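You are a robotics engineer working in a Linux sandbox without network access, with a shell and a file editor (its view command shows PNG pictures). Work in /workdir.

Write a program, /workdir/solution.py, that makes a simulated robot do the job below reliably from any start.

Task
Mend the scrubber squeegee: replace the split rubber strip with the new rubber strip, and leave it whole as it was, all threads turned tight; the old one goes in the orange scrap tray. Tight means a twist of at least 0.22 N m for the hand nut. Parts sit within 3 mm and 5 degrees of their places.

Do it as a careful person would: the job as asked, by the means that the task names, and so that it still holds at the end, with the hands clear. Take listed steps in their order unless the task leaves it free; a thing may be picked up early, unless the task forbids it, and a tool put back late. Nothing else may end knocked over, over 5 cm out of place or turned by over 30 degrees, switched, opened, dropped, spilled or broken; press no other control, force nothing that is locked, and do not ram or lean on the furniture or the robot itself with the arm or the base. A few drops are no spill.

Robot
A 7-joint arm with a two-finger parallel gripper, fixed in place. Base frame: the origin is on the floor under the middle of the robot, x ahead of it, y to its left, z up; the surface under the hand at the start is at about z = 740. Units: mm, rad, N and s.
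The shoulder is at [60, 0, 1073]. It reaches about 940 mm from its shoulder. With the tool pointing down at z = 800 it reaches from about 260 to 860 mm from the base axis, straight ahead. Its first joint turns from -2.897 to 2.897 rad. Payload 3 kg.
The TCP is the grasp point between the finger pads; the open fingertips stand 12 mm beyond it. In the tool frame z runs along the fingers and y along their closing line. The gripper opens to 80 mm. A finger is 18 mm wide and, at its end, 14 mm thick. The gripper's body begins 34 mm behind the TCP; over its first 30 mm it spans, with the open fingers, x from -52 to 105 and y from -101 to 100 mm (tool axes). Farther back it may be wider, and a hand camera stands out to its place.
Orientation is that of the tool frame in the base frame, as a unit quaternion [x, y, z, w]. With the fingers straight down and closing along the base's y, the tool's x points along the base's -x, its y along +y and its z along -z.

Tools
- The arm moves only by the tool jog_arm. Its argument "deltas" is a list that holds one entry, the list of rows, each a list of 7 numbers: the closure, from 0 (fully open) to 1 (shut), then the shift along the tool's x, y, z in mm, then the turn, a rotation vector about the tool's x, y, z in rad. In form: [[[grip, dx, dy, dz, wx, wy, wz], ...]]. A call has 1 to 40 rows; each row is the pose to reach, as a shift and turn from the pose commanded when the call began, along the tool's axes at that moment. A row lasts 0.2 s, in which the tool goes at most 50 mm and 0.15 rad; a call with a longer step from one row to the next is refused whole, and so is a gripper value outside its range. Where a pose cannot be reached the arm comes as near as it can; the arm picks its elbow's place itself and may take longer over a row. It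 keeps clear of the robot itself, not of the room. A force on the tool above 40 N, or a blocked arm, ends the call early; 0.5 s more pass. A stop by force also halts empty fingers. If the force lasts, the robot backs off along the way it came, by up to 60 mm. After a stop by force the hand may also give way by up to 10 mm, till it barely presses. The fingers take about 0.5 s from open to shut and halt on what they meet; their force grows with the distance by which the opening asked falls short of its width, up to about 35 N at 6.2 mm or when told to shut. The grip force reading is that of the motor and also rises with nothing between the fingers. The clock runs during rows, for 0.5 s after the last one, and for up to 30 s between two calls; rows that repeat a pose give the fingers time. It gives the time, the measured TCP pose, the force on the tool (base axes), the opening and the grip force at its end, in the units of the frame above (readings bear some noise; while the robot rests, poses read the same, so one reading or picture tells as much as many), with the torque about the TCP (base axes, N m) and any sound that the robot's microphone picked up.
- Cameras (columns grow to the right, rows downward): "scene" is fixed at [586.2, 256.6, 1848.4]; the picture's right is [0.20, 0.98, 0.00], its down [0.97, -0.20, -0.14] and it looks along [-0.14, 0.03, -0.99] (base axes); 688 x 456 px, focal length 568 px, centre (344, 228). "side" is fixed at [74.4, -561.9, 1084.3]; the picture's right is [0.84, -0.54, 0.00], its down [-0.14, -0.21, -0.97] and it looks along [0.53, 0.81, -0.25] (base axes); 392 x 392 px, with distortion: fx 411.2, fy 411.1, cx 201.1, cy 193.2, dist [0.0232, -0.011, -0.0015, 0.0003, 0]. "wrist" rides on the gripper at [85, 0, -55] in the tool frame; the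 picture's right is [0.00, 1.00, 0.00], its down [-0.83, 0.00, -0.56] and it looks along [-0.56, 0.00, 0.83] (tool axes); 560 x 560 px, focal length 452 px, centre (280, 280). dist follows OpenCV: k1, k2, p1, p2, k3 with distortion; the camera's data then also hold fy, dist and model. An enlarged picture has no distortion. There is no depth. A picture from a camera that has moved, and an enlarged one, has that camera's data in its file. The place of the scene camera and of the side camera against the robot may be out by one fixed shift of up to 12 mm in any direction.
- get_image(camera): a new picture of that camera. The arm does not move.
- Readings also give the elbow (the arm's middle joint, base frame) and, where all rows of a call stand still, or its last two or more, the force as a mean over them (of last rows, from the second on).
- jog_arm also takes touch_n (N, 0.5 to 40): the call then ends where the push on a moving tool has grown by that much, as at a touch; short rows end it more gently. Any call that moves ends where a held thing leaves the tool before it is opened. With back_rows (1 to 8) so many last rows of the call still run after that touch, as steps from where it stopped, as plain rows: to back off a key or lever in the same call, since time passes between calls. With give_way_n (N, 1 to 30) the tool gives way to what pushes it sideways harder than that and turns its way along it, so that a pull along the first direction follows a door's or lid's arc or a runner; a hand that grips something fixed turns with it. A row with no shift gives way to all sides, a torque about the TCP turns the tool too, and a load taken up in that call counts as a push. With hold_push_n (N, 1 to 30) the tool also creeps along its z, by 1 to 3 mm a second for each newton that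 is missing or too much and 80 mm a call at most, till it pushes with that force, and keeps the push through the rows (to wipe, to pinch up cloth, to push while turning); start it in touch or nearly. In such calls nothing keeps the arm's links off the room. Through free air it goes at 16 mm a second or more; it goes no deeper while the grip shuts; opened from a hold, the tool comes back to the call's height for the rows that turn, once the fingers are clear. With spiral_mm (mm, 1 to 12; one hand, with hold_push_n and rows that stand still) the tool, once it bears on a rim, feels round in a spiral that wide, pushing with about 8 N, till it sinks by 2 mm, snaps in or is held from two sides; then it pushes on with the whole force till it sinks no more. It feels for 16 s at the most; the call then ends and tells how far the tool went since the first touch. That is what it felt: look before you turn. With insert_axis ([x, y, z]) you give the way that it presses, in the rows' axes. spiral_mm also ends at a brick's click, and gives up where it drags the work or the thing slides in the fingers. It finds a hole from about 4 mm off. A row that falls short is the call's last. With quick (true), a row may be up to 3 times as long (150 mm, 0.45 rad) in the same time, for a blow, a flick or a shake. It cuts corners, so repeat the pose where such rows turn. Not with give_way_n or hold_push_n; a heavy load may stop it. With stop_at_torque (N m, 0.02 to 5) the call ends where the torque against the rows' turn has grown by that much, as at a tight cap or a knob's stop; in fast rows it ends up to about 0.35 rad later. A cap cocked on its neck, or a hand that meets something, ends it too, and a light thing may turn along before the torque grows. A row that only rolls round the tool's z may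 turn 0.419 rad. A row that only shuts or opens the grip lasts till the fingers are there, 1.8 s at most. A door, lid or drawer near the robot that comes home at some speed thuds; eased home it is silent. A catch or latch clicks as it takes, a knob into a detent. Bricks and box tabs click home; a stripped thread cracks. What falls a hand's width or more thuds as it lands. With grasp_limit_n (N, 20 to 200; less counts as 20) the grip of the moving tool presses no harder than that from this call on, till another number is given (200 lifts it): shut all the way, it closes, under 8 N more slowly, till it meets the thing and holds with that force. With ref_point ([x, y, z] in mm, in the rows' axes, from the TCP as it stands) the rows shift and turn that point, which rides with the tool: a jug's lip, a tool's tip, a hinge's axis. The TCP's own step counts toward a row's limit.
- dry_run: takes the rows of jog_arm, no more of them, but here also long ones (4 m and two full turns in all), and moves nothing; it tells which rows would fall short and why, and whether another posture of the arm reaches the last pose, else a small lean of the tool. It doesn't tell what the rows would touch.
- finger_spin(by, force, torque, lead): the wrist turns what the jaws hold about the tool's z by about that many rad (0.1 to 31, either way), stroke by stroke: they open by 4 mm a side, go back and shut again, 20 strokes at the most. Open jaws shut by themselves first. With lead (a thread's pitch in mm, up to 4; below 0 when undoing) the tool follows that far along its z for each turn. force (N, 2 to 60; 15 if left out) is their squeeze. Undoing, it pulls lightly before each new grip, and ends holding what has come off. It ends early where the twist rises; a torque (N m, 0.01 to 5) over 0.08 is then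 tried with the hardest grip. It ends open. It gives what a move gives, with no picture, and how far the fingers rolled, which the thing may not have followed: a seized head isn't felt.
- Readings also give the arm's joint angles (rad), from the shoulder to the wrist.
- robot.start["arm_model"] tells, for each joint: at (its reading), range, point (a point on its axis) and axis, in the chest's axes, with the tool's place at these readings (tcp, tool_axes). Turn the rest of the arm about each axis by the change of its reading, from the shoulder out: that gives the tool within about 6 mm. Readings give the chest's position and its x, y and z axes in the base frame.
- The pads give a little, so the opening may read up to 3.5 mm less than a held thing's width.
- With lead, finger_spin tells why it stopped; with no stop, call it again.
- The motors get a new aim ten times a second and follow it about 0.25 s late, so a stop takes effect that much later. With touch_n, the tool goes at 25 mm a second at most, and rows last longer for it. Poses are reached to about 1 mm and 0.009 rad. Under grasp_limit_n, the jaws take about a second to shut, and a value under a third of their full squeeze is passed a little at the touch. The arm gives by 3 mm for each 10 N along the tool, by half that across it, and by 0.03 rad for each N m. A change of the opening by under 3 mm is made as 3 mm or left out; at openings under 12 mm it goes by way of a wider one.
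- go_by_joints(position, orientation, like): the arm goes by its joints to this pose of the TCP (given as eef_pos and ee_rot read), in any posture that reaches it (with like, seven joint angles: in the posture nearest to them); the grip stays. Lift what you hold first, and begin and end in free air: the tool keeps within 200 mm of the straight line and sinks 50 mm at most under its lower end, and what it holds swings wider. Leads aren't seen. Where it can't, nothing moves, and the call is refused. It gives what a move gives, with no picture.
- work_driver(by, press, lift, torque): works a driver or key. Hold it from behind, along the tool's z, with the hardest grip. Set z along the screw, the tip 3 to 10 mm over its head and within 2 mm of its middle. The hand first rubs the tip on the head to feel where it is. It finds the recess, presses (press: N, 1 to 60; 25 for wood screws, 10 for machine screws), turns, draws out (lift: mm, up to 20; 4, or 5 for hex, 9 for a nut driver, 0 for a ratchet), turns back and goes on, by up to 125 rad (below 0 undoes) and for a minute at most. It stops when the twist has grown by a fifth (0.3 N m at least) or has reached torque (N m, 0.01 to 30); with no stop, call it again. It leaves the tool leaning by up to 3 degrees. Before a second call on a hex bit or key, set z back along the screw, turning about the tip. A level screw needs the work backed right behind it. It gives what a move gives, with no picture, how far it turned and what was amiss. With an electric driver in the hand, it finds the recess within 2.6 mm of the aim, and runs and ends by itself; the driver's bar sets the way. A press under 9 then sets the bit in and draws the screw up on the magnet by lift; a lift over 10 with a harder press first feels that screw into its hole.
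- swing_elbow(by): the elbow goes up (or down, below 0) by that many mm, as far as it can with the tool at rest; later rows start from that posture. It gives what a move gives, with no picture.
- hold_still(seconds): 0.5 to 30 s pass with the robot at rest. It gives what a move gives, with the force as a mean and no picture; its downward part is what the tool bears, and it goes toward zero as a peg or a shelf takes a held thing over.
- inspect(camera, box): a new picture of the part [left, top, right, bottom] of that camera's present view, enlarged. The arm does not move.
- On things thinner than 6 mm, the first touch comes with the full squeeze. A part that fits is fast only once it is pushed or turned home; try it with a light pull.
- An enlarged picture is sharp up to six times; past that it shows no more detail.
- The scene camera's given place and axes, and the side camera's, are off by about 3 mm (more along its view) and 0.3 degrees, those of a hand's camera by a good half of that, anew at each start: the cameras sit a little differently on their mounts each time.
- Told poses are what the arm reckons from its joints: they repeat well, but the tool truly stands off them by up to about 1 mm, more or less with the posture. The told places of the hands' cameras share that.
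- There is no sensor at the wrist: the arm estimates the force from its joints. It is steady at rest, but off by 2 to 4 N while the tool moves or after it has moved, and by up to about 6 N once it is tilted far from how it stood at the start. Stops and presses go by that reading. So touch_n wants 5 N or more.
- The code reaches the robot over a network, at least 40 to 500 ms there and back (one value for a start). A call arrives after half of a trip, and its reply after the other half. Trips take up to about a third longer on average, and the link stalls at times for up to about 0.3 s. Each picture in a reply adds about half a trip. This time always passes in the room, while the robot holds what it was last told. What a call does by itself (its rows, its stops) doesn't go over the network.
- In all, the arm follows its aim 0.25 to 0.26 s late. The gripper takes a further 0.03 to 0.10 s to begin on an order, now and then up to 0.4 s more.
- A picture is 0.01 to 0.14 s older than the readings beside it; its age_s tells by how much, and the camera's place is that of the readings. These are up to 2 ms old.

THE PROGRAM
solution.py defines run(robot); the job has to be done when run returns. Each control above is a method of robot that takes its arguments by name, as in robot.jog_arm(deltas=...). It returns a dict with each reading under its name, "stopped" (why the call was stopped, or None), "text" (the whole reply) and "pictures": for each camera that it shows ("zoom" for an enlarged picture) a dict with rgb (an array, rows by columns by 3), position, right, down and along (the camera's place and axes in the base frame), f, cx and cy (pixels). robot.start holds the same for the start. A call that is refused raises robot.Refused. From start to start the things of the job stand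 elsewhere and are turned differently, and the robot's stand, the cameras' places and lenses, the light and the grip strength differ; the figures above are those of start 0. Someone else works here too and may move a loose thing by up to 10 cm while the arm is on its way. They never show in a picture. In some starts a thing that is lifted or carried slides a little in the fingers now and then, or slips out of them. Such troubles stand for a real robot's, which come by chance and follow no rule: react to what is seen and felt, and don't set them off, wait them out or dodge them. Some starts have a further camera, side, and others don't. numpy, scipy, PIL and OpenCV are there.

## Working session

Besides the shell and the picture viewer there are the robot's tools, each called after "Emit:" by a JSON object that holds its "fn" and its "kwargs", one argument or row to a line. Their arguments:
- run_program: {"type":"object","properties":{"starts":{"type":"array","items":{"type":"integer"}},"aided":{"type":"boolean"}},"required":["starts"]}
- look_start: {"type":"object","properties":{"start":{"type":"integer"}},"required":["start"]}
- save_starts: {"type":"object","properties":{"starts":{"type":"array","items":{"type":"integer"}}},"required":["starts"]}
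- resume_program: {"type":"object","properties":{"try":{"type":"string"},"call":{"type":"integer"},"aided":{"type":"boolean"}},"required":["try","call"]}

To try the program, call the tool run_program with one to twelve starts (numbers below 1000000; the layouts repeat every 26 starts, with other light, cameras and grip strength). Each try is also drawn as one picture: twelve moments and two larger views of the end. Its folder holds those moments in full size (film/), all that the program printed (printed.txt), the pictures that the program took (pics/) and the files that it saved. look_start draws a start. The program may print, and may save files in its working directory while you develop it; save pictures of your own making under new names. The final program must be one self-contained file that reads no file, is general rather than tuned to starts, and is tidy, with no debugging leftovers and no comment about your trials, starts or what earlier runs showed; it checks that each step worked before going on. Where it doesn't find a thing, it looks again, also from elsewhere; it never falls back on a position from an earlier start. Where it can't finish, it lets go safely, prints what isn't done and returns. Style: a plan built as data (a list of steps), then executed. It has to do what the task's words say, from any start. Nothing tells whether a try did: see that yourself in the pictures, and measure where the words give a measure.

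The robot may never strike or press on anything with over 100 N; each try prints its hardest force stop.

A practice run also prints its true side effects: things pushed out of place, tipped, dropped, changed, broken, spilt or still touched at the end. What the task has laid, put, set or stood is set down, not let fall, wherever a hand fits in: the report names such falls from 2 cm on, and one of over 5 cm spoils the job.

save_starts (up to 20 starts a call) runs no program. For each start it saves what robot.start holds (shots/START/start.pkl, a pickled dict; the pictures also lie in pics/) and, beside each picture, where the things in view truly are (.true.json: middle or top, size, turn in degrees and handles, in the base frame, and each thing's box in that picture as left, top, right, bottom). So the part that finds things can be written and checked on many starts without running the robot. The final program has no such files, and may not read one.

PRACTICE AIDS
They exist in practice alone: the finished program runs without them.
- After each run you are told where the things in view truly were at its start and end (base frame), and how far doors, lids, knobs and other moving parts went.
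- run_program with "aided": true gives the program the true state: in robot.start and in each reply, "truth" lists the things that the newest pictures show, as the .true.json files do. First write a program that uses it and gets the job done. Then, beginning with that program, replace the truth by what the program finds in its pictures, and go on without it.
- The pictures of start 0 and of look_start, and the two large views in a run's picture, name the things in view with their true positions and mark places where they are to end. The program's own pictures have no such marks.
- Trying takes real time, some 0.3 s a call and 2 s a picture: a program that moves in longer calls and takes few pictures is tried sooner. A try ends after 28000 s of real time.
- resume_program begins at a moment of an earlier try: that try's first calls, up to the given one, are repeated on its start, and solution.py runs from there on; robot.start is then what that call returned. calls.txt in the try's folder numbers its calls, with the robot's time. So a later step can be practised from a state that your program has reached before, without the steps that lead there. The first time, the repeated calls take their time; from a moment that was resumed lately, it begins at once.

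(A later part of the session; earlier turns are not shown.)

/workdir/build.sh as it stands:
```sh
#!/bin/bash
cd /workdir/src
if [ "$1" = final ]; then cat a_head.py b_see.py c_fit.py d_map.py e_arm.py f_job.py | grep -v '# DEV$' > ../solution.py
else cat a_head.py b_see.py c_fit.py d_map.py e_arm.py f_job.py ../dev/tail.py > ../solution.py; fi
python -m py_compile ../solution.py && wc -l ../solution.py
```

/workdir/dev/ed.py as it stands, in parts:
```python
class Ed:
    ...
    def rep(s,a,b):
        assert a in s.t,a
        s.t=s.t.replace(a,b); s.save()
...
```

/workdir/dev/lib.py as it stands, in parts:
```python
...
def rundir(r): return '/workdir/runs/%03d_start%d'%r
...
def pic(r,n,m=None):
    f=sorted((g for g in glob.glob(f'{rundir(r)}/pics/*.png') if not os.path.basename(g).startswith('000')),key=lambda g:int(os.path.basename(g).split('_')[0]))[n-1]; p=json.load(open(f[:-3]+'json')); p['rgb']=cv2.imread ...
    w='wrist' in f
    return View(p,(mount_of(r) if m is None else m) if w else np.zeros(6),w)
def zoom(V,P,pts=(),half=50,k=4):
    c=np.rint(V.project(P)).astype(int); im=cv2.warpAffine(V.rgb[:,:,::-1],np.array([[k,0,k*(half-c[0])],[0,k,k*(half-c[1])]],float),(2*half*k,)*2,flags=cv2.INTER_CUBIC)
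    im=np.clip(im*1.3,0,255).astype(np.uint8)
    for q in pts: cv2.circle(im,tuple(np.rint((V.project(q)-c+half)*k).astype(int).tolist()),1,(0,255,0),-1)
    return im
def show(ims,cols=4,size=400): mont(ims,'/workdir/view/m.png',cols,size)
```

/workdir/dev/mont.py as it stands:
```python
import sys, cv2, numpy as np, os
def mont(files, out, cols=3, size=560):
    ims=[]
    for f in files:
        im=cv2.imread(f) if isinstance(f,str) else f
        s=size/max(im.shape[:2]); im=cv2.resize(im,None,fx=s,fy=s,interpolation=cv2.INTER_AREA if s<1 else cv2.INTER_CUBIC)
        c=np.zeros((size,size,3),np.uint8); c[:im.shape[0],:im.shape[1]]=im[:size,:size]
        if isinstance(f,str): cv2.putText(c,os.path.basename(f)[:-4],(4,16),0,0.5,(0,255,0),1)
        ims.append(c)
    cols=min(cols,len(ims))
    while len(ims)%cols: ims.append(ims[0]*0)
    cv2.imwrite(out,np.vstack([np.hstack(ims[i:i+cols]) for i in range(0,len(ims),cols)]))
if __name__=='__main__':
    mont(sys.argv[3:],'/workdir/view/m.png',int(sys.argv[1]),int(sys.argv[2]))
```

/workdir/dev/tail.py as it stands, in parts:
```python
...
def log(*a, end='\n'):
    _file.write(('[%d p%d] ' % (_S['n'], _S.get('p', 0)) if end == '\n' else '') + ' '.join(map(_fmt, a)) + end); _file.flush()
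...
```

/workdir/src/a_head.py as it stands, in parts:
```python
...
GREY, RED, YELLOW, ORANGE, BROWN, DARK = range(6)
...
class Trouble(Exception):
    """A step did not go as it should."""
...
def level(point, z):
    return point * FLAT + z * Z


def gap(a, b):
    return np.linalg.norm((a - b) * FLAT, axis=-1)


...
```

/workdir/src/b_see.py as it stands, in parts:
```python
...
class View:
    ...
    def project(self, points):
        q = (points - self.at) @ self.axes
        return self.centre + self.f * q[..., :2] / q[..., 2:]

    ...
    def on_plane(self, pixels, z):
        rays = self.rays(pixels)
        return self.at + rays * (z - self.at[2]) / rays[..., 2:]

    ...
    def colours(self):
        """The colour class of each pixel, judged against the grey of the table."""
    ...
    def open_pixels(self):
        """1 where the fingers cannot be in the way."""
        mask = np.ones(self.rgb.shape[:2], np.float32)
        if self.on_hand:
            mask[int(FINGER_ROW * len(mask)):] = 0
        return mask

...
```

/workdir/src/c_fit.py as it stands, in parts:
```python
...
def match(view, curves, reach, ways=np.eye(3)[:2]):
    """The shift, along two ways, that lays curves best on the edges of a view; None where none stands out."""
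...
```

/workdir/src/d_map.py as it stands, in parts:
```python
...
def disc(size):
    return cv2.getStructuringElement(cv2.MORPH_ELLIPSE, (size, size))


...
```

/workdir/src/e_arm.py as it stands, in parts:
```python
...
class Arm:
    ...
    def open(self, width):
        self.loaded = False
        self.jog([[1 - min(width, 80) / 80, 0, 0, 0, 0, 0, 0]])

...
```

```bash
cd /workdir; sed -n 280,325p src/f_job.py; cat src/c_fit.py dev/tail.py
```

```text
        fingers = np.array([[0, side * (opening / 2 + 7), 9] for side in (-1, 1)])
        if opening:
            costs = costs + 4 * np.minimum(shortfall(self.table.room(field, fingers, places, headings), 4), 150)
            costs = costs + np.minimum(self.table.hand_cost(places, headings), 2000) * (thing in self.dropped)
            for snag in self.snags:
                costs = costs + 1000 * (gap(places, snag.at) + 30 * np.abs(np.sin(headings - snag.yaw)) < 18)
        log("  grip cost", costs.min())  # DEV
        return places[costs.argmin()], tools[costs.argmin()]

    def lower_onto(self, top_z, at, turn, opening):
        """Bring the open fingers down round a thing whose top is at some height."""
        self.arm.open(opening)
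        self.travel(at + 25 * Z, turn)
        if self.arm.feel(at[2] - self.arm.aim_at[2]) > max(2.5, top_z - at[2] + FINGERTIP - 5):
            self.snags.append(Pose(at, heading_of(turn)))
            raise Trouble("the fingers came down on something")

    def take(self, thing, at, turn):
        """Lift the thing in the grip, which has this place and these axes, clear of what it lay on."""
        arm, tool_at = self.arm, self.arm.at
        if thing in NUTS:
            view = self.look()
            at, tool_at = see_nut(view, at), view.tool_at
        self.hold = Hold(thing, (at - tool_at) @ arm.axes, arm.axes.T @ turn)
        arm.loaded = True
        if arm.feel(30, touch=10):
            arm.feel(tool_at[2] - arm.aim_at[2])
            self.hold = None
            raise Trouble(f"the {thing.name} does not come free")
        self.note(thing)
        with suppress(Trouble):
            self.see_held()

    def pick_flat(self, flat):
        width = flat.back - flat.front
        if flat in self.mounted:
            self.find_studs(45, middle(flat))
            at, turn = level(self.squeegee.at, flat.seat + flat.thick), frame(self.squeegee.yaw)
        else:
            at, turn = self.find_flat(flat)
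        place, tool = self.clearest(flat, flat_grips(flat, at, turn), (width + 14) * (flat in self.loose))
        self.lower_onto((at + ((place - at) @ turn[:, 0]) * turn[:, 0])[2], place, tool, width + 14)
        self.arm.shut(width - 6, width + 3)
        self.take(flat, at, turn)

    def grip_nut(self, nut, heading):

# ---------------------------------------------------------------- close measurements

def sample(image, pixels):
    grid = pixels.reshape(-1, pixels.shape[-2], 2).astype(np.float32)
    values = cv2.remap(image, grid[..., 0], grid[..., 1], cv2.INTER_LINEAR)
    return values.reshape(pixels.shape[:-1] + image.shape[2:])


def arc(centre, radius, count=40, towards=0.0, span=2 * np.pi):
    """Points and tangents of a level arc."""
    outward, tangents = axes(towards + span * ((np.arange(count) + 0.5) / count - 0.5))
    return centre + radius * outward, tangents


def match(view, curves, reach, ways=np.eye(3)[:2]):
    """The shift, along two ways, that lays curves best on the edges of a view; None where none stands out."""
    points, tangents = (np.vstack(part) for part in zip(*curves))
    along = view.project(points + 0.01 * tangents) - view.project(points)
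    along /= np.linalg.norm(along, axis=1, keepdims=True)
    scale = view.f / np.linalg.norm(points.mean(0) - view.at)
    shift = np.zeros(3)
    for step, n in ((0.3, int(reach / 0.3)), (0.04, 10)):
        soft = cv2.GaussianBlur(np.sqrt(view.rgb), (0, 0), max(0.8, 0.7 * step * scale))
        shifts = shift + step * np.mgrid[-n:n + 1, -n:n + 1].reshape(2, -1).T @ ways
        pixels = view.project(points + shifts[:, None])
        gx, gy = (sample(cv2.Scharr(soft, -1, *order, scale=1 / 32), pixels) for order in ((1, 0), (0, 1)))
        across = np.linalg.norm(gx * along[:, 1:] - gy * along[:, :1], axis=-1)
        lengthwise = np.linalg.norm(gx * along[:, :1] + gy * along[:, 1:], axis=-1)
        score = np.sqrt(np.maximum(across - lengthwise, 0)).mean(1)
        shift = shifts[score.argmax()]
        if step == 0.3:  # DEV
            match.last = (score.max(), score.max() / max(np.median(score), 1e-6))  # DEV
        if step == 0.3 and score.max() <= max(0.3, 3.5 * np.median(score)):
            return None
    return shift


def see_nut(view, guess, reach=6.0, ways=np.eye(3)[:2]):
    """The middle of a nut's top, from the rings of its insert."""
    shift = match(view, [arc(guess, 4.75), arc(guess, 3.3)], reach, ways)
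    if shift is None:
        raise Trouble("the nut is not where it should be")
    return guess + shift


def see_stud(view, guess, foot_z, reach=12.0):
    """The middle of a stud's top, from its outline between its tip and its foot."""
    away, length = bearing(guess - view.at), guess[2] - foot_z
    depths = np.arange(1.5, length, 0.8)[:, None]
    flanks = [(guess + side * axes(away)[1] - depths * Z, np.tile(Z, (len(depths), 1))) for side in (-3, 3)]
    ends = [arc(guess, 2.0, 20), arc(guess - Z, 3.0, 30, away, np.pi), arc(guess - length * Z, 3.0, 20, away + np.pi, np.pi)]
    shift = match(view, ends + flanks, reach)
    if shift is None:
        raise Trouble("the stud is not where it should be")
    return guess + shift


def cross_rays(sightings):
    """The point nearest to the rays of some (view, point) pairs."""
    rays = [(view.at, (point - view.at) / np.linalg.norm(point - view.at)) for view, point in sightings]
    normals = [np.eye(3) - np.outer(ray, ray) for _, ray in rays]
    return np.linalg.solve(sum(normals), sum(n @ start for n, (start, _) in zip(normals, rays)))


def long_edges(view, flat, origin, turn, slack):
    """Side and pixel of the first clear edge on each way outward from a flat part's middle line."""
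    stations = np.arange(-150.0, 151.0, 2.0)
    stations = stations[np.abs(np.abs(stations) - STUD_U) > 8, None, None, None] + np.linspace(-1, 1, 9)[:, None, None]
    soft, free = cv2.GaussianBlur(np.sqrt(view.rgb), (0, 0), 0.8), view.open_pixels()

    def profiles(across):
        pixels = view.project(origin + stations * turn[:, 0] + np.outer(across, turn[:, 1]))
        pixels = pixels[(sample(free, pixels) > 0.99).all((1, 2))]
        if not len(pixels):
            raise Trouble(f"the {flat.name} is out of sight")
        return pixels.mean(1), np.linalg.norm(gaussian_filter1d(sample(soft, pixels).mean(1), 1.5, axis=1, order=1), axis=-1)

    found, grain = [], np.median(profiles(np.arange(-4.0, 4.0, 0.1))[1])
    for side, edge in ((-1, flat.front + flat.worn), (1, flat.back)):
        for line, slope in zip(*profiles(edge + side * np.arange(-slack, slack, 0.1))):
            inner, least = slope[1:-1], max(0.01, 4 * grain, 0.35 * slope.max())
            peaks = np.flatnonzero((inner >= slope[:-2]) & (inner > slope[2:]) & (inner > least))
            if len(peaks):
                found.append((side, *line[peaks[0] + 1]))
    return np.array(found).reshape(-1, 3)


def see_edges(view, flat, origin, turn, slack=5.0):
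    """Place and axes of a flat part from its two long edges, which leave open where it is lengthwise."""
    yaw, pitch = bearing(turn[:, 0]), -np.arcsin(turn[2, 0])
    for room in (slack, 3.0, 2.0):
        edges = long_edges(view, flat, origin, frame(yaw, pitch), room)
        sides, rays = edges[:, 0], view.rays(edges[:, 1:])
        wanted = np.where(sides < 0, flat.front + flat.worn, flat.back)

        def moved(x):
            return origin + x[0] * axes(yaw)[1] + x[1] * Z, yaw + x[2] / 100, pitch + x[3] / 100

        def misfit(x):
            at, *angles = moved(x)
            eye, sight = (view.at - at) @ frame(*angles), rays @ frame(*angles)
            depth = np.where((eye[1] - wanted) * sides > 0, -flat.thick, 0)
            return np.r_[eye[1] + sight[:, 1] * (depth - eye[2]) / sight[:, 2] - wanted, 0.01 * x]

        x = least_squares(misfit, np.zeros(4), loss="soft_l1", f_scale=0.2).x
        x = least_squares(misfit, x, loss="cauchy", f_scale=0.1).x
        close = np.abs(misfit(x)[:-4]) < 0.35
        origin, yaw, pitch = moved(x)
    see_edges.last = [(close[sides == side].sum(), (sides == side).sum()) for side in (-1, 1)]  # DEV
    if min(close[sides == side].sum() for side in (-1, 1)) < 10:
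        raise Trouble(f"the edges of the {flat.name} are not where they should be")
    return origin, frame(yaw, pitch)


def see_hole(view, flat, origin, turn):
    """The place of a flat part, set right lengthwise by the hole at its leading end."""
    hole = origin + STUD_U * turn[:, 0]
    lower_rim = arc(hole - flat.thick * Z, HOLE_RADIUS, 12, bearing(hole - view.at), 2.0)
    shift = match(view, [arc(hole, HOLE_RADIUS), lower_rim], 12.0, turn.T[:2])
    if shift is None or abs(shift @ turn[:, 1]) > 1.2:
        raise Trouble(f"the hole of the {flat.name} is not where it should be")
    return origin + (shift @ turn[:, 0]) * turn[:, 0]


def fit_mount(sightings, nuts):
    """The hand camera's correction and the nuts' places, from (picture, pixel, nut) sightings."""
    units = np.array([2.0, 2.0, 2.0, 0.003, 0.003, 0.003])

    def misfit(x):
        tops = x[6:].reshape(-1, 3)
        misses = [(View(picture, x[:6] * units).on_plane(pixel, tops[k, 2]) - tops[k])[:2] for picture, pixel, k in sightings]
        return np.r_[np.ravel(misses) / 0.15, x[:6], tops[:, 2] - NUT_SEAT_Z]

    fit = least_squares(misfit, np.r_[np.zeros(6), np.ravel(nuts)])
    if np.abs(fit.fun[:2 * len(sightings)]).max() * 0.15 > 0.7:
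        raise Trouble("the looks at the nuts do not agree")
    return fit.x[:6] * units, fit.x[6:].reshape(-1, 3)



# DEV tail
import traceback, builtins
np.set_printoptions(precision=2, suppress=True, linewidth=220)
_S = dict(n=0, t=0.0, seen={}, job=None)
_file = open('log.txt', 'w')
def _fmt(a):
    if isinstance(a, (float, np.floating)): return '%.2f' % a
    if isinstance(a, (list, np.ndarray)): return ' '.join(str(np.array(a)).split())
    return str(a)
def log(*a, end='\n'):
    _file.write(('[%d p%d] ' % (_S['n'], _S.get('p', 0)) if end == '\n' else '') + ' '.join(map(_fmt, a)) + end); _file.flush()
def log_trouble():
    tb = traceback.format_exc().strip().split('\n')
    log('TROUBLE', tb[-1][:200], '<', ' '.join(l.split(', in ')[-1] for l in tb if l.strip().startswith('File')), 'match', np.array(getattr(match, 'last', 0)))
class _Proxy:
    def __init__(self, robot): self._r = robot; self.start = robot.start; self.Refused = robot.Refused
    def __getattr__(self, name):
        def call(**kw):
            job = _S['job']; inject = False
            if INJECT and name == 'jog_arm' and job and job.hold and job.arm.loaded and 'touch_n' not in kw and _S.get('drops', 0) < 5:
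                rows = kw['deltas'][0]; thing = job.hold.thing
                if _S.get('lift') is not thing: _S['lift'] = thing; _S['left'] = _S['rng'].integers(1, 24) if _S['rng'].random() < INJECT else 10 ** 6
                if _S['left'] <= len(rows):
                    rows = rows[:_S['left']]; w = job.arm.width; inject = True; _S['drops'] = _S.get('drops', 0) + 1
                    kw = dict(deltas=[rows[:-1] + [[1 - (w + 14) / 80] + rows[-1][1:]] * 4 + [[1] + rows[-1][1:]] * 4])
                _S['left'] -= len(rows)
            if job and not job.hold: _S['lift'] = None
            r = getattr(self._r, name)(**kw); _S['n'] += 1; _S['t'] = r.get('clock', _S['t'])
            if inject: r['stopped'] = 'INJECT'
            if r.get('stopped') and 'as much as was asked' not in r['stopped']: log('STOP', r['stopped'][:200], r.get('eef_pos'), r.get('contact_force'))
            for k in r:
                if k.startswith('out of reach') or 'sound' in k or 'heard' in k: log('KEY', k[:150], str(r[k])[:150])
            if 'pictures' in r and r['pictures']: _S['p'] = _S.get('p', 0) + 1
            if 'elbow' in r:
                e = (np.array(r['elbow']) - SHOULDER) @ frame(bearing(np.array(r['eef_pos']) - SHOULDER))
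                if abs(e[1]) > _S.get('e', 100) + 25: _S['e'] = abs(e[1]); log('    elbow', e, np.array(r['joint angles']))
            job = _S['job']; held = job.hold.thing.name.split()[-1] if job and job.hold else None
            names = {}
            for t in r.get('truth') or []:
                names.setdefault(t['name'], []).append(np.r_[t.get('centre', t.get('top')), t['yaw'], t.get('tilt', 0)])
            for nm, ps in names.items():
                old = _S['seen'].setdefault(nm, [])
                for p in ps:
                    if held and job.arm.loaded and held in nm and np.linalg.norm(p[:2] - r.get('eef_pos', job.arm.at)[:2]) < (60 if held == 'nut' else 400) and job.hold.thing.name.split()[0] in nm + ' first second':
                        if 'eef_pos' in r:
                            R = Rotation.from_quat(r['ee_rot']).as_matrix(); q = np.r_[(p[:3] - r['eef_pos']) @ R, p[4]]
                            if _S.get('q') is None or _S['q'][0] != nm or np.abs(q - _S['q'][1]).max() > 2.2: log('    T in hand', nm, q); _S['q'] = (nm, q)
                        continue
                    d = [np.linalg.norm(p[:3] - o[:3]) + (0 if 'nut' in nm else 2 * abs((p[3] - o[3] + 90) % 180 - 90)) + abs(p[4] - o[4]) for o in old]
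                    if not d or min(d) > 4.5:
                        (log('    T', nm, p) if old and not ('nut' in nm and 800 < p[2] < 806) else None); old.append(p)
                        if 'nut' not in nm: del old[:-1]
            return r
        return call
_run, _init = run, Job.__init__
def _i(self, robot): _init(self, robot); _S['job'] = self
Job.__init__ = _i
INJECT, SEED = 0.5, 0
def run(robot):
    _S['rng'] = np.random.default_rng(int(abs(robot.start['pictures']['scene']['position'][0]) * 1000) + SEED)
    try: _run(_Proxy(robot))
    except Exception: log(traceback.format_exc()); raise
    log('END')
```

```bash
cd /workdir; cat src/d_map.py src/e_arm.py; cat dev/lib.py dev/t18.py dev/ed.py dev/lg.sh dev/sm.sh
```

```text
# ---------------------------------------------------------------- room on the table

WRIST_REACH, ROLL_MIDDLE = 708.0, 1.25 * np.pi
SQUEEGEE_BOX = (HALF_LENGTH, -30.0, 58.0)
SQUEEGEE_PARTS = ((HALF_LENGTH, -30.0, 15.0), (78.0, 15.0, 58.0))
HAND = np.array([[0, -60, 52], [0, -30, 52], [0, 0, 52], [0, 30, 52], [0, 60, 52], [40, 0, 45], [70, 0, 42]], float)


def disc(size):
    return cv2.getStructuringElement(cv2.MORPH_ELLIPSE, (size, size))


def discs_at(discs, at, yaw):
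    """Middles of discs given as (u, v, radius), for many places and yaws at once."""
    u, v = axes(yaw)
    return at[..., None, :] + discs[:, :1] * u[..., None, :] + discs[:, 1:2] * v[..., None, :]


def load_discs(thing, lead):
    """Discs that cover a thing, gripped this far ahead of its middle, and the fingers beside it."""
    u, front, back = extent(thing)
    half = (back - front) / 2
    body = [[0, 0, 20]] if thing in NUTS else [[along - lead, 0, half + 3] for along in np.linspace(10 - u, u - 10, 13)]
    return np.array(body + [[0, side * (half + 17), 13] for side in (-1, 1)], float)


def wrist_distance(at, pointing=-Z):
    """How far the wrist is from the shoulder with the tool at a place and pointing some way."""
    flange = at - 207 * pointing - SHOULDER
    along = (flange * pointing).sum(-1)
    return np.hypot(along, np.sqrt((flange ** 2).sum(-1) - along ** 2) - 88)


def within_reach(at):
    while wrist_distance(at) > WRIST_REACH:
        at = at - 5 * axes(bearing(at - SHOULDER))[0]
    return at


def roll_middle(at):
    """The tool's heading at which its last joint is in the middle of its range."""
    return bearing(at - SHOULDER) + ROLL_MIDDLE


def unwrap(heading, at):
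    return roll_middle(at) + wrap(heading - roll_middle(at))


def shortfall(have, want):
    return np.maximum(want - have, 0) ** 2


class Table:
    """Clear top, tall things and edges of the table, from a scene view with the arm out of the way."""
    CELL, HALF = 4.0, 220

    def __init__(self, view, squeegee, low_things):
        self.pose = Pose(level(squeegee.at, TABLE_Z), squeegee.yaw)
        logs = np.log(cv2.GaussianBlur(view.rgb, (0, 0), 1.3) + 4)
        slope = np.hypot(*(cv2.Scharr(logs, -1, *order, scale=1 / 32) for order in ((1, 0), (0, 1)))).max(-1)
        plain = view.from_above((slope < 0.026).astype(np.float32), self.pose, self.HALF, self.CELL) > 0.9
        chroma = cv2.blur(np.diff(view.from_above(logs, self.pose, self.HALF, self.CELL)), (3, 3))
        beside = self.cover([(squeegee, SQUEEGEE_BOX)], 45) & plain
        plain &= np.linalg.norm(chroma - np.median(chroma[beside], axis=0), axis=-1) < 0.08
        _, regions = cv2.connectedComponents(cv2.morphologyEx(plain.astype(np.uint8), cv2.MORPH_OPEN, disc(7)), connectivity=4)
        clear = np.isin(regions, np.flatnonzero(np.bincount(regions[beside])[1:] > 20) + 1)
        low = self.cover([(squeegee, SQUEEGEE_BOX), *low_things], 35)
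        top = np.zeros(clear.shape, np.uint8)
        cv2.fillConvexPoly(top, cv2.convexHull(cv2.findNonZero((clear | self.cover(low_things, 0)).astype(np.uint8))), 1)
        tall = cv2.morphologyEx((~clear & ~low).astype(np.uint8), cv2.MORPH_OPEN, disc(9))
        tall[:self.HALF] = 0
        self.clear, self.top, self.headroom = (self.distances(mask) for mask in (clear, top, tall == 0))

    def cells(self, points):
        local = np.stack([(points - self.pose.at) @ axis for axis in axes(self.pose.yaw)], -1)
        return np.clip(np.rint(local / self.CELL) + self.HALF, 0, 2 * self.HALF).astype(np.int32)

    def cover(self, boxes, margin):
        mask = np.zeros((2 * self.HALF + 1,) * 2, np.uint8)
        for pose, box in boxes:
            cv2.fillConvexPoly(mask, self.cells(corners(pose, box, margin)), 1)
        return mask > 0

    def distances(self, mask):
        """The distance to a mask's border: above 0 inside it, below 0 outside."""
        inside, outside = (cv2.distanceTransform(m.astype(np.uint8), cv2.DIST_L2, 5) for m in (mask > 0, mask == 0))
        return self.CELL * (inside - outside)

    def finger_room(self, boxes, tray):
        """Distances from some things and from the walls of the tray."""
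        walls = self.cover([(tray, extent(TRAY))], -2) & ~self.cover([(tray, extent(TRAY))], -7)
        return self.distances(~self.cover(boxes, -2) & ~walls)

    def room(self, field, discs, at, yaw):
        cells = self.cells(discs_at(discs, at, yaw))
        return (field[cells[..., 1], cells[..., 0]] - discs[:, 2]).min(-1)

    def hand_cost(self, at, yaw, posts=()):
        """Grows where the hand, pointing down, nears tall things, posts or the ends of the arm's reach."""
        cost = shortfall(self.room(self.headroom, HAND, at, yaw), 15)
        middles = discs_at(HAND, at, yaw)
        for post in posts:
            cost = cost + 3 * shortfall((gap(middles, post) - HAND[:, 2]).min(-1), 28)
        cost = cost + 3 * shortfall(WRIST_REACH - wrist_distance(at), 5) + shortfall(gap(at, SHOULDER), 300)
        return cost + 3000 * shortfall(np.pi - np.abs(wrap(yaw - roll_middle(at))), 0.7)

    def free_spot(self, discs, source, posts, taken=()):
        """The best place and heading for the hand to set down what these discs cover."""
        grid = 12.0 * np.mgrid[-45:46, -30:26].reshape(2, -1).T
        places = level(self.pose.at + grid @ np.array(axes(self.pose.yaw)), TABLE_Z + 15)
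        places = places[self.room(self.clear, np.zeros((1, 3)), places, np.zeros(len(places))) > 20]
        best = (np.inf, None)
        for turn in np.radians(np.arange(-180, 180, 10)):
            yaws = np.full(len(places), source.yaw + turn)
            room = self.room(self.clear, discs, places, yaws)
            for point in taken:
                room = np.minimum(room, (gap(discs_at(discs, places, yaws), point) - discs[:, 2] - 25).min(-1))
            cost = (4 * shortfall(room, 12) + 0.2 * shortfall(self.room(self.top, discs, places, yaws), 50)
                    + self.hand_cost(places, yaws, posts) + 0.5 * shortfall(WRIST_REACH - wrist_distance(places), 45)
                    + gap(places, source.at) + 60 * abs(turn))
            cost[room < 0] = np.inf
            if len(cost) and cost.min() < best[0]:
                best = (cost.min(), Pose(places[cost.argmin()], source.yaw + turn))
        Table.last = best[0]  # DEV
        if best[0] > 2500:
            raise Trouble("there is no free spot on the table")
        return best[1]

    def half_way(self, discs, start, end):
        """A pose between two of the hand that keeps a carried thing over the table and off tall things."""
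        first, last = unwrap(start.yaw, start.at), unwrap(end.yaw, end.at)
        grid = np.mgrid[-6:7, -6:7, 0:5].reshape(3, -1).T
        vias = (start.at + end.at) / 2 + 25.0 * grid * FLAT
        yaws = first + (last - first) * grid[:, 2] / 4
        cost = gap(vias, start.at) + gap(vias, end.at) + 0.1 * gap(vias, (start.at + end.at) / 2) + 10 * np.abs(grid[:, 2] - 2)
        for at, yaw in ((start.at, first), (end.at, last)):
            for share in np.linspace(0.125, 1, 8):
                places, headings = at + share * (vias - at), yaw + share * (yaws - yaw)
                cost += 0.1 * (self.hand_cost(places, headings) + shortfall(self.room(self.headroom, discs, places, headings), 35))
                cost += 0.01 * shortfall(self.room(self.top, discs, places, headings), 10)
        return Pose(vias[cost.argmin()], yaws[cost.argmin()])



# ---------------------------------------------------------------- the arm

FINE_SHIFT, FINE_TURN = 1.0, 0.009
HOME_RADIUS, HOME_Z = 350.0, 1050.0
NUT_OPENING = 47.0


def upright(heading):
    """The tool's axes with the fingers pointing down and its x along a heading."""
    return frame(heading) * [1, -1, -1]


def heading_of(turn):
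    return np.arctan2(turn[1, 0] + turn[0, 1], turn[0, 0] - turn[1, 1])


def rotation(vector):
    return Rotation.from_rotvec(vector).as_matrix()


def rotation_vector(turn):
    return Rotation.from_matrix(turn).as_rotvec()


class Arm:
    """Moves of the tool to poses in the base frame. The aim is the pose last commanded."""

    def __init__(self, robot):
        self.robot, self.reading, self.closure = robot, robot.start, 0.0
        self.aim_at, self.aim_axes = self.at, self.axes
        self.loaded = False

    @property
    def at(self):
        return np.array(self.reading["eef_pos"], float)

    @property
    def axes(self):
        return Rotation.from_quat(self.reading["ee_rot"]).as_matrix()

    @property
    def width(self):
        return self.reading["grip_width"]

    @property
    def twist(self):
        return self.reading["ft_torque"][2]

    def jog(self, rows, **options):
        """Run rows; True where the touch that was asked for ended them."""
        rows = np.array(rows, float)
        self.reading, self.closure = self.robot.jog_arm(deltas=[rows.tolist()], **options), rows[-1, 0]
        stopped, short = self.reading["stopped"], any(key.startswith("out of reach") for key in self.reading)
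        aim_at, aim_axes = self.aim_at + self.aim_axes @ rows[-1, 1:4], self.aim_axes @ rotation(rows[-1, 4:])
        shift, turn = self.at - aim_at, rotation_vector(self.axes @ aim_axes.T)
        trust = 1.0 if stopped or short else 0.25
        self.aim_at = aim_at + shift * np.where(np.abs(shift) > 1.1 * FINE_SHIFT, 1.0, trust)
        self.aim_axes = rotation(turn * np.where(np.abs(turn) > FINE_TURN, 1.0, trust)) @ aim_axes
        if self.loaded and self.width < 15:
            self.loaded = False
            raise Trouble("the part slipped out of the fingers")
        if short:
            raise Trouble("a pose is out of reach")
        if stopped and "touch_n" not in options:
            raise Trouble(stopped)
        return bool(stopped)

    def go(self, at, turn=None, pace=None, **options):
        """Go straight to a pose, turning the way round that the wrist allows; True where a touch ended it."""
        turn = self.aim_axes if turn is None else turn
        pace = pace or (25.0 if self.loaded else 45.0)
        ends = []
        for place, tool in ((self.aim_at, self.aim_axes), (at, turn)):
            heading = unwrap(heading_of(tool), place)
            ends.append(np.r_[place, heading, rotation_vector(upright(heading).T @ tool)])
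        way = ends[1] - ends[0]
        count = int(max(np.linalg.norm(way[:3]) / pace, np.linalg.norm(way[3:]) / 0.11)) + 1
        poses = np.linspace(*ends, count + 1)[1:]
        for part in np.array_split(poses, (count + 39) // 40):
            rows = [[self.closure, *(pose[:3] - self.aim_at) @ self.aim_axes,
                     *rotation_vector(self.aim_axes.T @ upright(pose[3]) @ rotation(pose[4:]))] for pose in part]
            if self.jog(rows, **options):
                return True
        return False

    def sweep(self, azimuth, heading):
        """Go by the joints, elbow up, to a pose high over the table's edge in some direction from the shoulder."""
        at = level(SHOULDER + HOME_RADIUS * axes(azimuth)[0], HOME_Z)
        posture = [azimuth, -0.5, 0.0, 2.65, 0.0, 1.0, azimuth + np.pi - unwrap(heading, at)]
        self.reading = self.robot.go_by_joints(position=at.tolist(), like=[float(angle) for angle in posture],
                                               orientation=Rotation.from_matrix(upright(heading)).as_quat().tolist())
        self.aim_at, self.aim_axes = self.at, self.axes
        if self.reading["stopped"]:
            raise Trouble(self.reading["stopped"])

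    def feel(self, rise, touch=7.0):
        """Go slowly up, or down below 0, till a touch; tell how far short of the whole way it stopped."""
        goal = self.aim_at + rise * Z
        return abs(self.at[2] - goal[2]) if self.go(goal, pace=2.0, touch_n=touch) else 0.0

    def press(self, depth):
        """Go slowly down, pushing on past a light catch; tell how far short of the whole way it stopped."""
        short = self.feel(-depth, touch=6)
        return self.feel(-short, touch=11) if short else 0.0

    def open(self, width):
        self.loaded = False
        self.jog([[1 - min(width, 80) / 80, 0, 0, 0, 0, 0, 0]])

    def shut(self, least, most):
        self.jog([[1, 0, 0, 0, 0, 0, 0]])
        if not least < self.width < most:
            raise Trouble(f"the fingers shut to {self.width} mm, which is not the part's width")

    def screw(self, angle):
        """Turn a nut in the grip, following its thread; above 0 tightens."""
        count = int(abs(angle) / 0.4) + 1
        shares = [*np.arange(1, count + 1) / count, 1.0]
        rise = THREAD_PITCH * angle / (2 * np.pi)
        shut = [[1, 0, 0, 0, 0, 0, 0]] if self.closure < 1 else []
        self.jog(shut + [[1, 0, 0, share * rise, 0, 0, share * angle] for share in shares])

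    def swing(self, angle):
        """Let go of a nut and turn round it."""
        count = int(abs(angle) / 0.4) + 1
        self.jog([[1 - NUT_OPENING / 80, 0, 0, 0, 0, 0, share * angle] for share in [*np.arange(count + 1) / count, 1.0]])
import json,glob,pickle,os,sys,time
os.chdir('/tmp')
exec(open('/workdir/solution.py').read())
sys.path.insert(0,'/workdir/dev')
from mont import mont
def rundir(r): return '/workdir/runs/%03d_start%d'%r
def mount_of(r):
    for l in open(rundir(r)+'/log.txt'):
        if ' mount ' in l: m=np.array(l.split('mount [')[1].split(']')[0].split(),float)/[1,1,1,1e3,1e3,1e3]
    return m
def pic(r,n,m=None):
    f=sorted((g for g in glob.glob(f'{rundir(r)}/pics/*.png') if not os.path.basename(g).startswith('000')),key=lambda g:int(os.path.basename(g).split('_')[0]))[n-1]; p=json.load(open(f[:-3]+'json')); p['rgb']=cv2.imread(f)[:,:,::-1].copy()
    w='wrist' in f
    return View(p,(mount_of(r) if m is None else m) if w else np.zeros(6),w)
def zoom(V,P,pts=(),half=50,k=4):
    c=np.rint(V.project(P)).astype(int); im=cv2.warpAffine(V.rgb[:,:,::-1],np.array([[k,0,k*(half-c[0])],[0,k,k*(half-c[1])]],float),(2*half*k,)*2,flags=cv2.INTER_CUBIC)
    im=np.clip(im*1.3,0,255).astype(np.uint8)
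    for q in pts: cv2.circle(im,tuple(np.rint((V.project(q)-c+half)*k).astype(int).tolist()),1,(0,255,0),-1)
    return im
def show(ims,cols=4,size=400): mont(ims,'/workdir/view/m.png',cols,size)
exec(open('/workdir/dev/lib.py').read())
import re
def held(pat,runs):
    for r in runs:
        for l in open(rundir(r)+'/log.txt'):
            m=re.match(r'\[(\d+) p(\d+)\] +held (.*?) \[(.*?)\] \[(.*?)\]',l)
            if m and re.search(pat,m[3]): yield r,int(m[2]),m[3],np.array(m[4].split(),float),np.array(m[5].split(),float)
class Ed:
    def __init__(s,n): s.n='/workdir/src/'+n+'.py' if '/' not in n else n; s.t=open(s.n).read()
    def rep(s,a,b):
        assert a in s.t,a
        s.t=s.t.replace(a,b); s.save()
    def span(s,a,b,new):
        i=s.t.index(a); j=s.t.index(b,i+1) if b else len(s.t); s.t=s.t[:i]+new+s.t[j:]; s.save()
    def save(s): open(s.n,'w').write(s.t)
#!/bin/bash
grep -v ' survey ' /workdir/runs/$1/log.txt | sed 's/<run_path>.Trouble: //; s/  */ /g' | cut -c1-${2:-190}
#!/bin/bash
# short summary: troubles and truth changes of the given run folders
for r in "$@"; do echo "== $r"; grep 'TROUBLE\|STOP\|KEY\|unseen\|tight \|Traceback\|Error\|dropped\|rough\|INJECT' /workdir/runs/$r/log.txt | sed 's/<run_path>.Trouble: //; s/  */ /g; s/; the commanded pose is now the measured one//; s/carry_out //' | cut -c1-${W:-170}; done
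```

```bash
cd /workdir; dev/lg.sh 022_start2 170 | sed -n 1,60p; grep -h 'slipped\|STOP' runs/0{17,18,19,20,21}*/log.txt | grep -v 'touch\|grown' | cut -c1-200 | head -20
```

```text
[0 p0] STEP gauge the cameras
[1 p0] T hand nut [ 529. 188. 799. -105. 0.]
[5 p2] near first hand nut [525.78 186.67 808. ] 0.00 0.88
[16 p7] near second hand nut [579.43 379.88 808. ] 0.00 0.73
[24 p11] mount [-0.41 0.08 -0.08 -1.59 -0.84 -1.8 ] [[528.11 187.21 808.1 ] [578.76 380.65 807.89]] 199.97 [[-7.67 -4.46 0.1 ] [-8.68 -4.23 -0.11]]
[24 p11] STEP take off the first hand nut
[31 p13] near first hand nut [529.47 186.68 808. ] 0.00 0.87
[33 p14] nut [527.97 187.46 808. ] [527.99 187.61 808.18]
[33 p14] grip cost 0.00
[61 p16] nut top [527.14 187.84 813.04] [528.4 187.7 808.9]
[73 p17] T in hand hand nut [ 0.61 -0.64 3.9 0. ]
[74 p18] held first hand nut [-2.03 -0.17 -3.24] [-0.09 -0.21 -0. ]
[74 p18] park [439.55 91.11 755. ] -164.97 165.26
[75 p18] STOP INJECT [504.7 162.2 839.8] [1.2 0.9 2.6]
[75 p18] T in hand hand nut [-8.99 -0.06 43.8 45. ]
[75 p18] TROUBLE the part slipped out of the fingers < carry_out take_off_nut park set_down travel go jog match [ 1.2 11.55]
[76 p18] T hand nut [ 503. 171. 796. -122. 45.]
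[86 p21] near first hand nut [545.78 93.75 776. ] 0.00 0.50
[86 p21] near first hand nut [509.78 165.75 776. ] 0.00 0.72
[86 p21] dropped nut [506.17 156.86 854.37]
[88 p22] near first hand nut [516.17 87.86 854.37] 0.00 0.50
[88 p22] TROUBLE the nut is not where it should be < carry_out take_off_nut find_nut see_nut match [0.16 1.85]
[97 p25] near first hand nut [545.78 93.75 776. ] 0.00 0.50
[97 p25] near first hand nut [509.78 165.75 776. ] 0.00 0.72
[97 p25] dropped nut [507.03 156.09 851.31]
[99 p26] near first hand nut [498.03 168.09 851.31] 0.00 0.58
[99 p26] TROUBLE the nut is not where it should be < carry_out take_off_nut find_nut see_nut match [0.53 3.04]
[108 p29] near first hand nut [547.78 93.75 776. ] 0.00 0.50
[108 p29] near first hand nut [509.78 165.75 776. ] 0.00 0.72
[108 p29] dropped nut [506.95 156.6 853.42]
[110 p30] near first hand nut [516.95 87.6 853.42] 0.00 0.50
[110 p30] TROUBLE the nut is not where it should be < carry_out take_off_nut find_nut see_nut match [0.16 1.85]
[119 p33] near first hand nut [546.78 93.75 776. ] 0.00 0.50
[119 p33] near first hand nut [509.78 165.75 776. ] 0.00 0.72
[119 p33] dropped nut [506.07 157.21 854.69]
[121 p34] near first hand nut [516.07 89.21 854.69] 0.00 0.50
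[121 p34] TROUBLE the nut is not where it should be < carry_out take_off_nut find_nut see_nut match [0.16 1.98]
[130 p37] near first hand nut [546.78 93.75 776. ] 0.00 0.50
[130 p37] near first hand nut [509.78 165.75 776. ] 0.00 0.71
[130 p37] dropped nut [506.05 156.58 853.06]
[132 p38] near first hand nut [497.05 168.58 853.06] 0.00 0.57
[132 p38] TROUBLE the nut is not where it should be < carry_out take_off_nut find_nut see_nut match [0.51 3. ]
[141 p41] near first hand nut [546.78 93.75 776. ] 0.00 0.50
[141 p41] near first hand nut [509.78 165.75 776. ] 0.00 0.72
[141 p41] dropped nut [507.97 155.84 850.58]
[143 p42] near first hand nut [517.97 87.84 850.58] 0.00 0.50
[143 p42] TROUBLE the nut is not where it should be < carry_out take_off_nut find_nut see_nut match [0.15 1.92]
[152 p45] near first hand nut [546.78 93.75 776. ] 0.00 0.50
[152 p45] near first hand nut [509.78 165.75 776. ] 0.00 0.72
[152 p45] dropped nut [506.35 156.09 852.43]
[154 p46] near first hand nut [516.35 88.09 852.43] 0.00 0.50
[154 p46] TROUBLE the nut is not where it should be < carry_out take_off_nut find_nut see_nut match [0.16 1.94]
[154 p46] END
[178 p36] STOP stopped in row 8: the held thing left the tool; the commanded pose is now the measured one [330.7 496.1 839.9] [0. 0.2 1. ]
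[178 p36] TROUBLE <run_path>.Trouble: the part slipped out of the fingers < carry_out scrap_old_strip travel go jog match [ 0.64 14.25]
[277 p66] STOP stopped in row 20: the force on the tool passed its limit at 40 N (the readings are from after the stop); the commanded pose is now the measured one [ 610.2 -153.2 752.5] [-1.8 1.8 -0.6
[211 p43] STOP stopped in row 3: the held thing left the tool; the commanded pose is now the measured one [-20.2 772.5 839. ] [-0.5 1. -0.9]
[211 p43] TROUBLE <run_path>.Trouble: the part slipped out of the fingers < carry_out lay_on find_studs travel go jog match [ 0.85 17.37]
[216 p43] STOP stopped in row 3: the held thing left the tool; the commanded pose is now the measured one [ 4.4 772.5 840.5] [-0.3 0.4 2.9]
[216 p43] TROUBLE <run_path>.Trouble: the part slipped out of the fingers < carry_out lay_on find_studs travel go jog match [ 0.76 15.73]grep: runs/018*/log.txt: No such file or directory
grep: runs/019*/log.txt: No such file or directory
```

```bash
cd /workdir; cat > /tmp/a.py <<'E'
exec(open('/workdir/dev/lib.py').read())
r=(22,2)
ims=[]
for n in (18,20,21,22):
    V=pic(r,n); ims.append(V.rgb[:,:,::-1].astype(np.uint8))
V=pic(r,21); ims.append(zoom(V,np.array([503,171,796.])))
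V=pic(r,26); ims.append(zoom(V,np.array([503,171,796.])))
show(ims,3,450)
E
python /tmp/a.py; for s in 10 11 12 13 14; do grep -h 'INJECT\|T hand nut' runs/022_start$s/log.txt | sed 's/  */ /g' | cut -c1-100; echo; done
```

```text
[1 p0] T hand nut [264. 563. 799. -52. 0.]
[80 p19] T hand nut [193. 436. 748. 158. 0.]
[138 p27] T hand nut [ 75. 666. 748. 149. 0.]
[215 p43] STOP INJECT [ 27.2 736.9 835.7] [ 0.5 -1. -0.8]
[277 p60] STOP INJECT [ 86.1 626.4 835.5] [ 1.4 -0.4 1. ]
[329 p75] STOP INJECT [193.5 438.3 839.7] [-1.7 -0.7 0. ]

[1 p0] T hand nut [ 419. 119. 799. -107. 0.]
[74 p18] STOP INJECT [492.7 49.1 839.8] [ 1.3 0.3 -2.7]
[75 p18] T hand nut [488. 53. 748. 154. 0.]

[1 p0] T hand nut [492. 162. 799. -82. 0.]
[72 p18] STOP INJECT [408.7 150.5 840.2] [ 1.8 -0.7 -1.6]
[73 p18] T hand nut [ 415. 152. 748. -152. 0.]

[1 p0] T hand nut [408. 467. 799. -41. 0.]
[75 p18] STOP INJECT [315.5 365.7 840.1] [-0.4 -0.4 -1. ]
[76 p18] T hand nut [ 321. 371. 748. -134. 0.]

[1 p0] T hand nut [424. 498. 799. -29. 0.]
[81 p19] T hand nut [ 346. 335. 748. -140. 0.]
[132 p26] STOP INJECT [211.3 700.7 840. ] [-1.8 -0.6 1.3]
[133 p26] T hand nut [215. 695. 748. 59. 0.]
```

View /workdir/view/m.png

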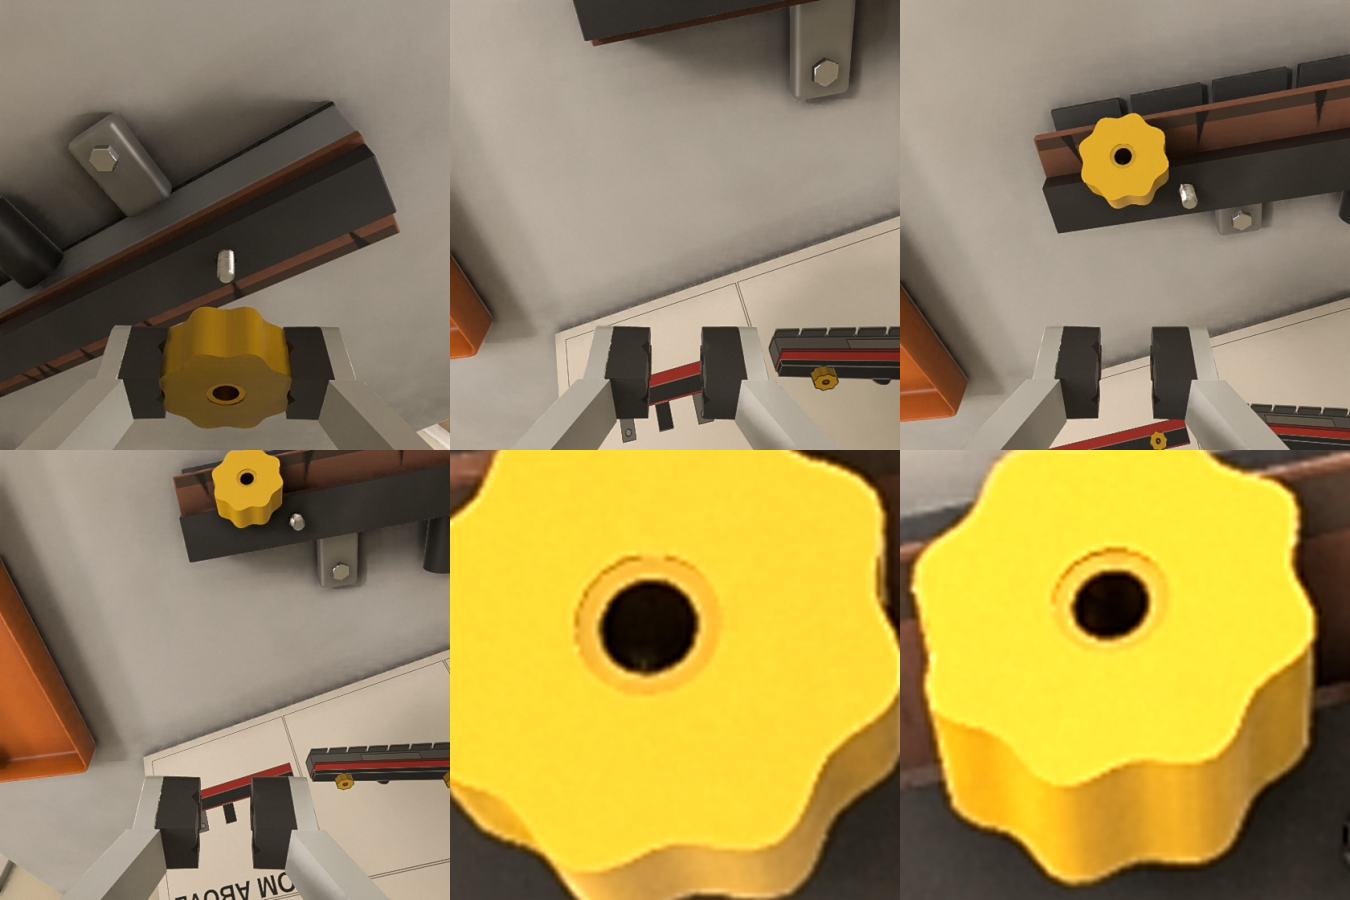

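```bash
cd /workdir/src; PYTHONPATH=../dev python - <<'E'
from ed import Ed
c=Ed('c_fit')
c.rep('''def see_stud(view''','''def see_knob(view, near):
    """Points on the rays to the middle of a nut that may lie anyhow, and to the mouth of its hole."""
    yellow = ((view.colours() == YELLOW) * view.open_pixels()).astype(np.uint8)
    contours, tree = cv2.findContours(cv2.morphologyEx(yellow, cv2.MORPH_OPEN, disc(3)), cv2.RETR_CCOMP, cv2.CHAIN_APPROX_NONE)
    shapes = [cv2.moments(contour) for contour in contours]
    places = [view.on_plane(np.array([m["m10"], m["m01"]]) / max(m["m00"], 1), near[2]) for m in shapes]
    areas = [m["m00"] * (np.linalg.norm(near - view.at) / view.f) ** 2 for m in shapes]
    knobs = [k for k, area in enumerate(areas) if tree[0, k, 3] < 0 and 250 < area < 3500 and gap(places[k], near) < 70]
    if not knobs:
        raise Trouble("the nut is not where it fell")
    knob = min(knobs, key=lambda k: gap(places[k], near))
    return places[knob], places[max(np.flatnonzero(tree[0, :, 3] == knob), key=areas.__getitem__, default=knob)]


def see_stud(view''')
E
cd ..; ./build.sh; cat > /tmp/a.py <<'E'
exec(open('/workdir/dev/lib.py').read())
import re
ims=[]
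for s,P in ((2,[503,171,796.]),(11,[488,53,748.]),(12,[415,152,748.]),(13,[321,371,748.]),(14,[215,695,748.])):
    r=(22,s); P=np.array(P); got=[]
    n0=[int(re.match(r'\[\d+ p(\d+)',l)[1]) for l in open(rundir(r)+'/log.txt') if 'INJECT' in l][-1]
    for n in range(n0+1,n0+12):
        try: V=pic(r,n)
        except IndexError: break
        if not V.on_hand: continue
        px=V.project(P)
        if not(40<px[0]<520 and 40<px[1]<380): continue
        try: a,b=see_knob(V,level(P,770)); got.append((V,a,b))
        except Trouble as e: print(s,n,e); continue
        print(s,n,V.tool_at,V.on_plane(V.project(a),P[2])-P,V.on_plane(V.project(b),P[2]+8.5)-P)
        if len(got)<=2:
            im=zoom(V,P,[a,b],half=100,k=2); ims.append(im)
            cl=V.colours(); V.rgb=np.array([[128,128,128],[255,0,0],[255,255,0],[255,128,0],[120,60,20],[0,0,0]],np.float32)[cl]/1.3; ims.append(zoom(V,P,half=100,k=2))
show(ims,6,250)
E
python /tmp/a.py
```

```text
1340 ../solution.py
2 21 [524.6  159.94 871.43] [-3.41 -0.21  0.  ] [-7.43  1.42  8.5 ]
2 22 [550.94 135.08 939.69] [-2.45 -0.2   0.  ] [-6.96  0.81  8.5 ]
2 25 [523.92 159.55 870.5 ] [-3.27 -0.23  0.  ] [-7.11  1.47  8.5 ]
2 26 [550.7  134.62 936.83] [-2.4  -0.09  0.  ] [-6.8   0.89  8.5 ]
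2 29 [524.22 159.77 871.23] [-3.43 -0.05  0.  ] [-7.45  1.46  8.5 ]
11 21 [494.81  46.59 869.66] [ 2.39 -1.04  0.  ] [-0.66 -0.59  8.5 ]
11 22 [521.91  13.04 918.11] [1.21 1.22 0.  ] [0.73 0.72 8.5 ]
11 23 [477.22  58.52 858.15] [ 3.05 -1.49  0.  ] [1.73 1.18 8.5 ]
11 26 [495.93  46.91 870.03] [ 2.72 -0.7   0.  ] [0.33 1.22 8.5 ]
11 27 [521.33  14.06 921.46] [1.42 1.36 0.  ] [0.93 0.9  8.5 ]
11 28 [475.34  59.09 861.14] [ 3.16 -1.64  0.  ] [0.17 1.06 8.5 ]
12 21 [424.52 145.52 870.07] [ 2.51 -1.72  0.  ] [-0.13 -0.99  8.5 ]
12 22 [451.38 124.84 948.55] [ 1.16 -0.55  0.  ] [ 0.61 -1.07  8.5 ]
12 25 [424.52 145.27 870.27] [ 2.33 -1.65  0.  ] [-0.12 -0.85  8.5 ]
12 26 [448.57 126.49 954.69] [ 1.2  -0.55  0.  ] [ 0.62 -0.92  8.5 ]
12 29 [423.56 145.63 870.58] [ 2.61 -1.84  0.  ] [ 0.19 -1.12  8.5 ]
13 21 [332.86 375.61 869.96] [3.57 1.86 0.  ] [0.93 1.33 8.5 ]
13 25 [333.75 375.12 870.67] [3.57 1.53 0.  ] [0.81 0.95 8.5 ]
13 29 [333.55 375.05 870.91] [3.56 1.61 0.  ] [1.07 1.18 8.5 ]
14 29 [224.29 699.15 869.86] [2.3  0.21 0.  ] [ 0.5  -1.12  8.5 ]
14 30 [273.51 715.37 898.38] [ 0.59 -0.15  0.  ] [ 0.73 -0.88  8.5 ]
14 33 [223.79 698.36 870.23] [2.58 0.53 0.  ] [ 0.58 -0.77  8.5 ]
14 34 [275.97 714.69 893.93] [ 0.27 -0.02  0.  ] [ 0.51 -0.68  8.5 ]
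14 37 [224.04 699.52 870.49] [2.72 0.48 0.  ] [ 1.06 -1.1   8.5 ]
```

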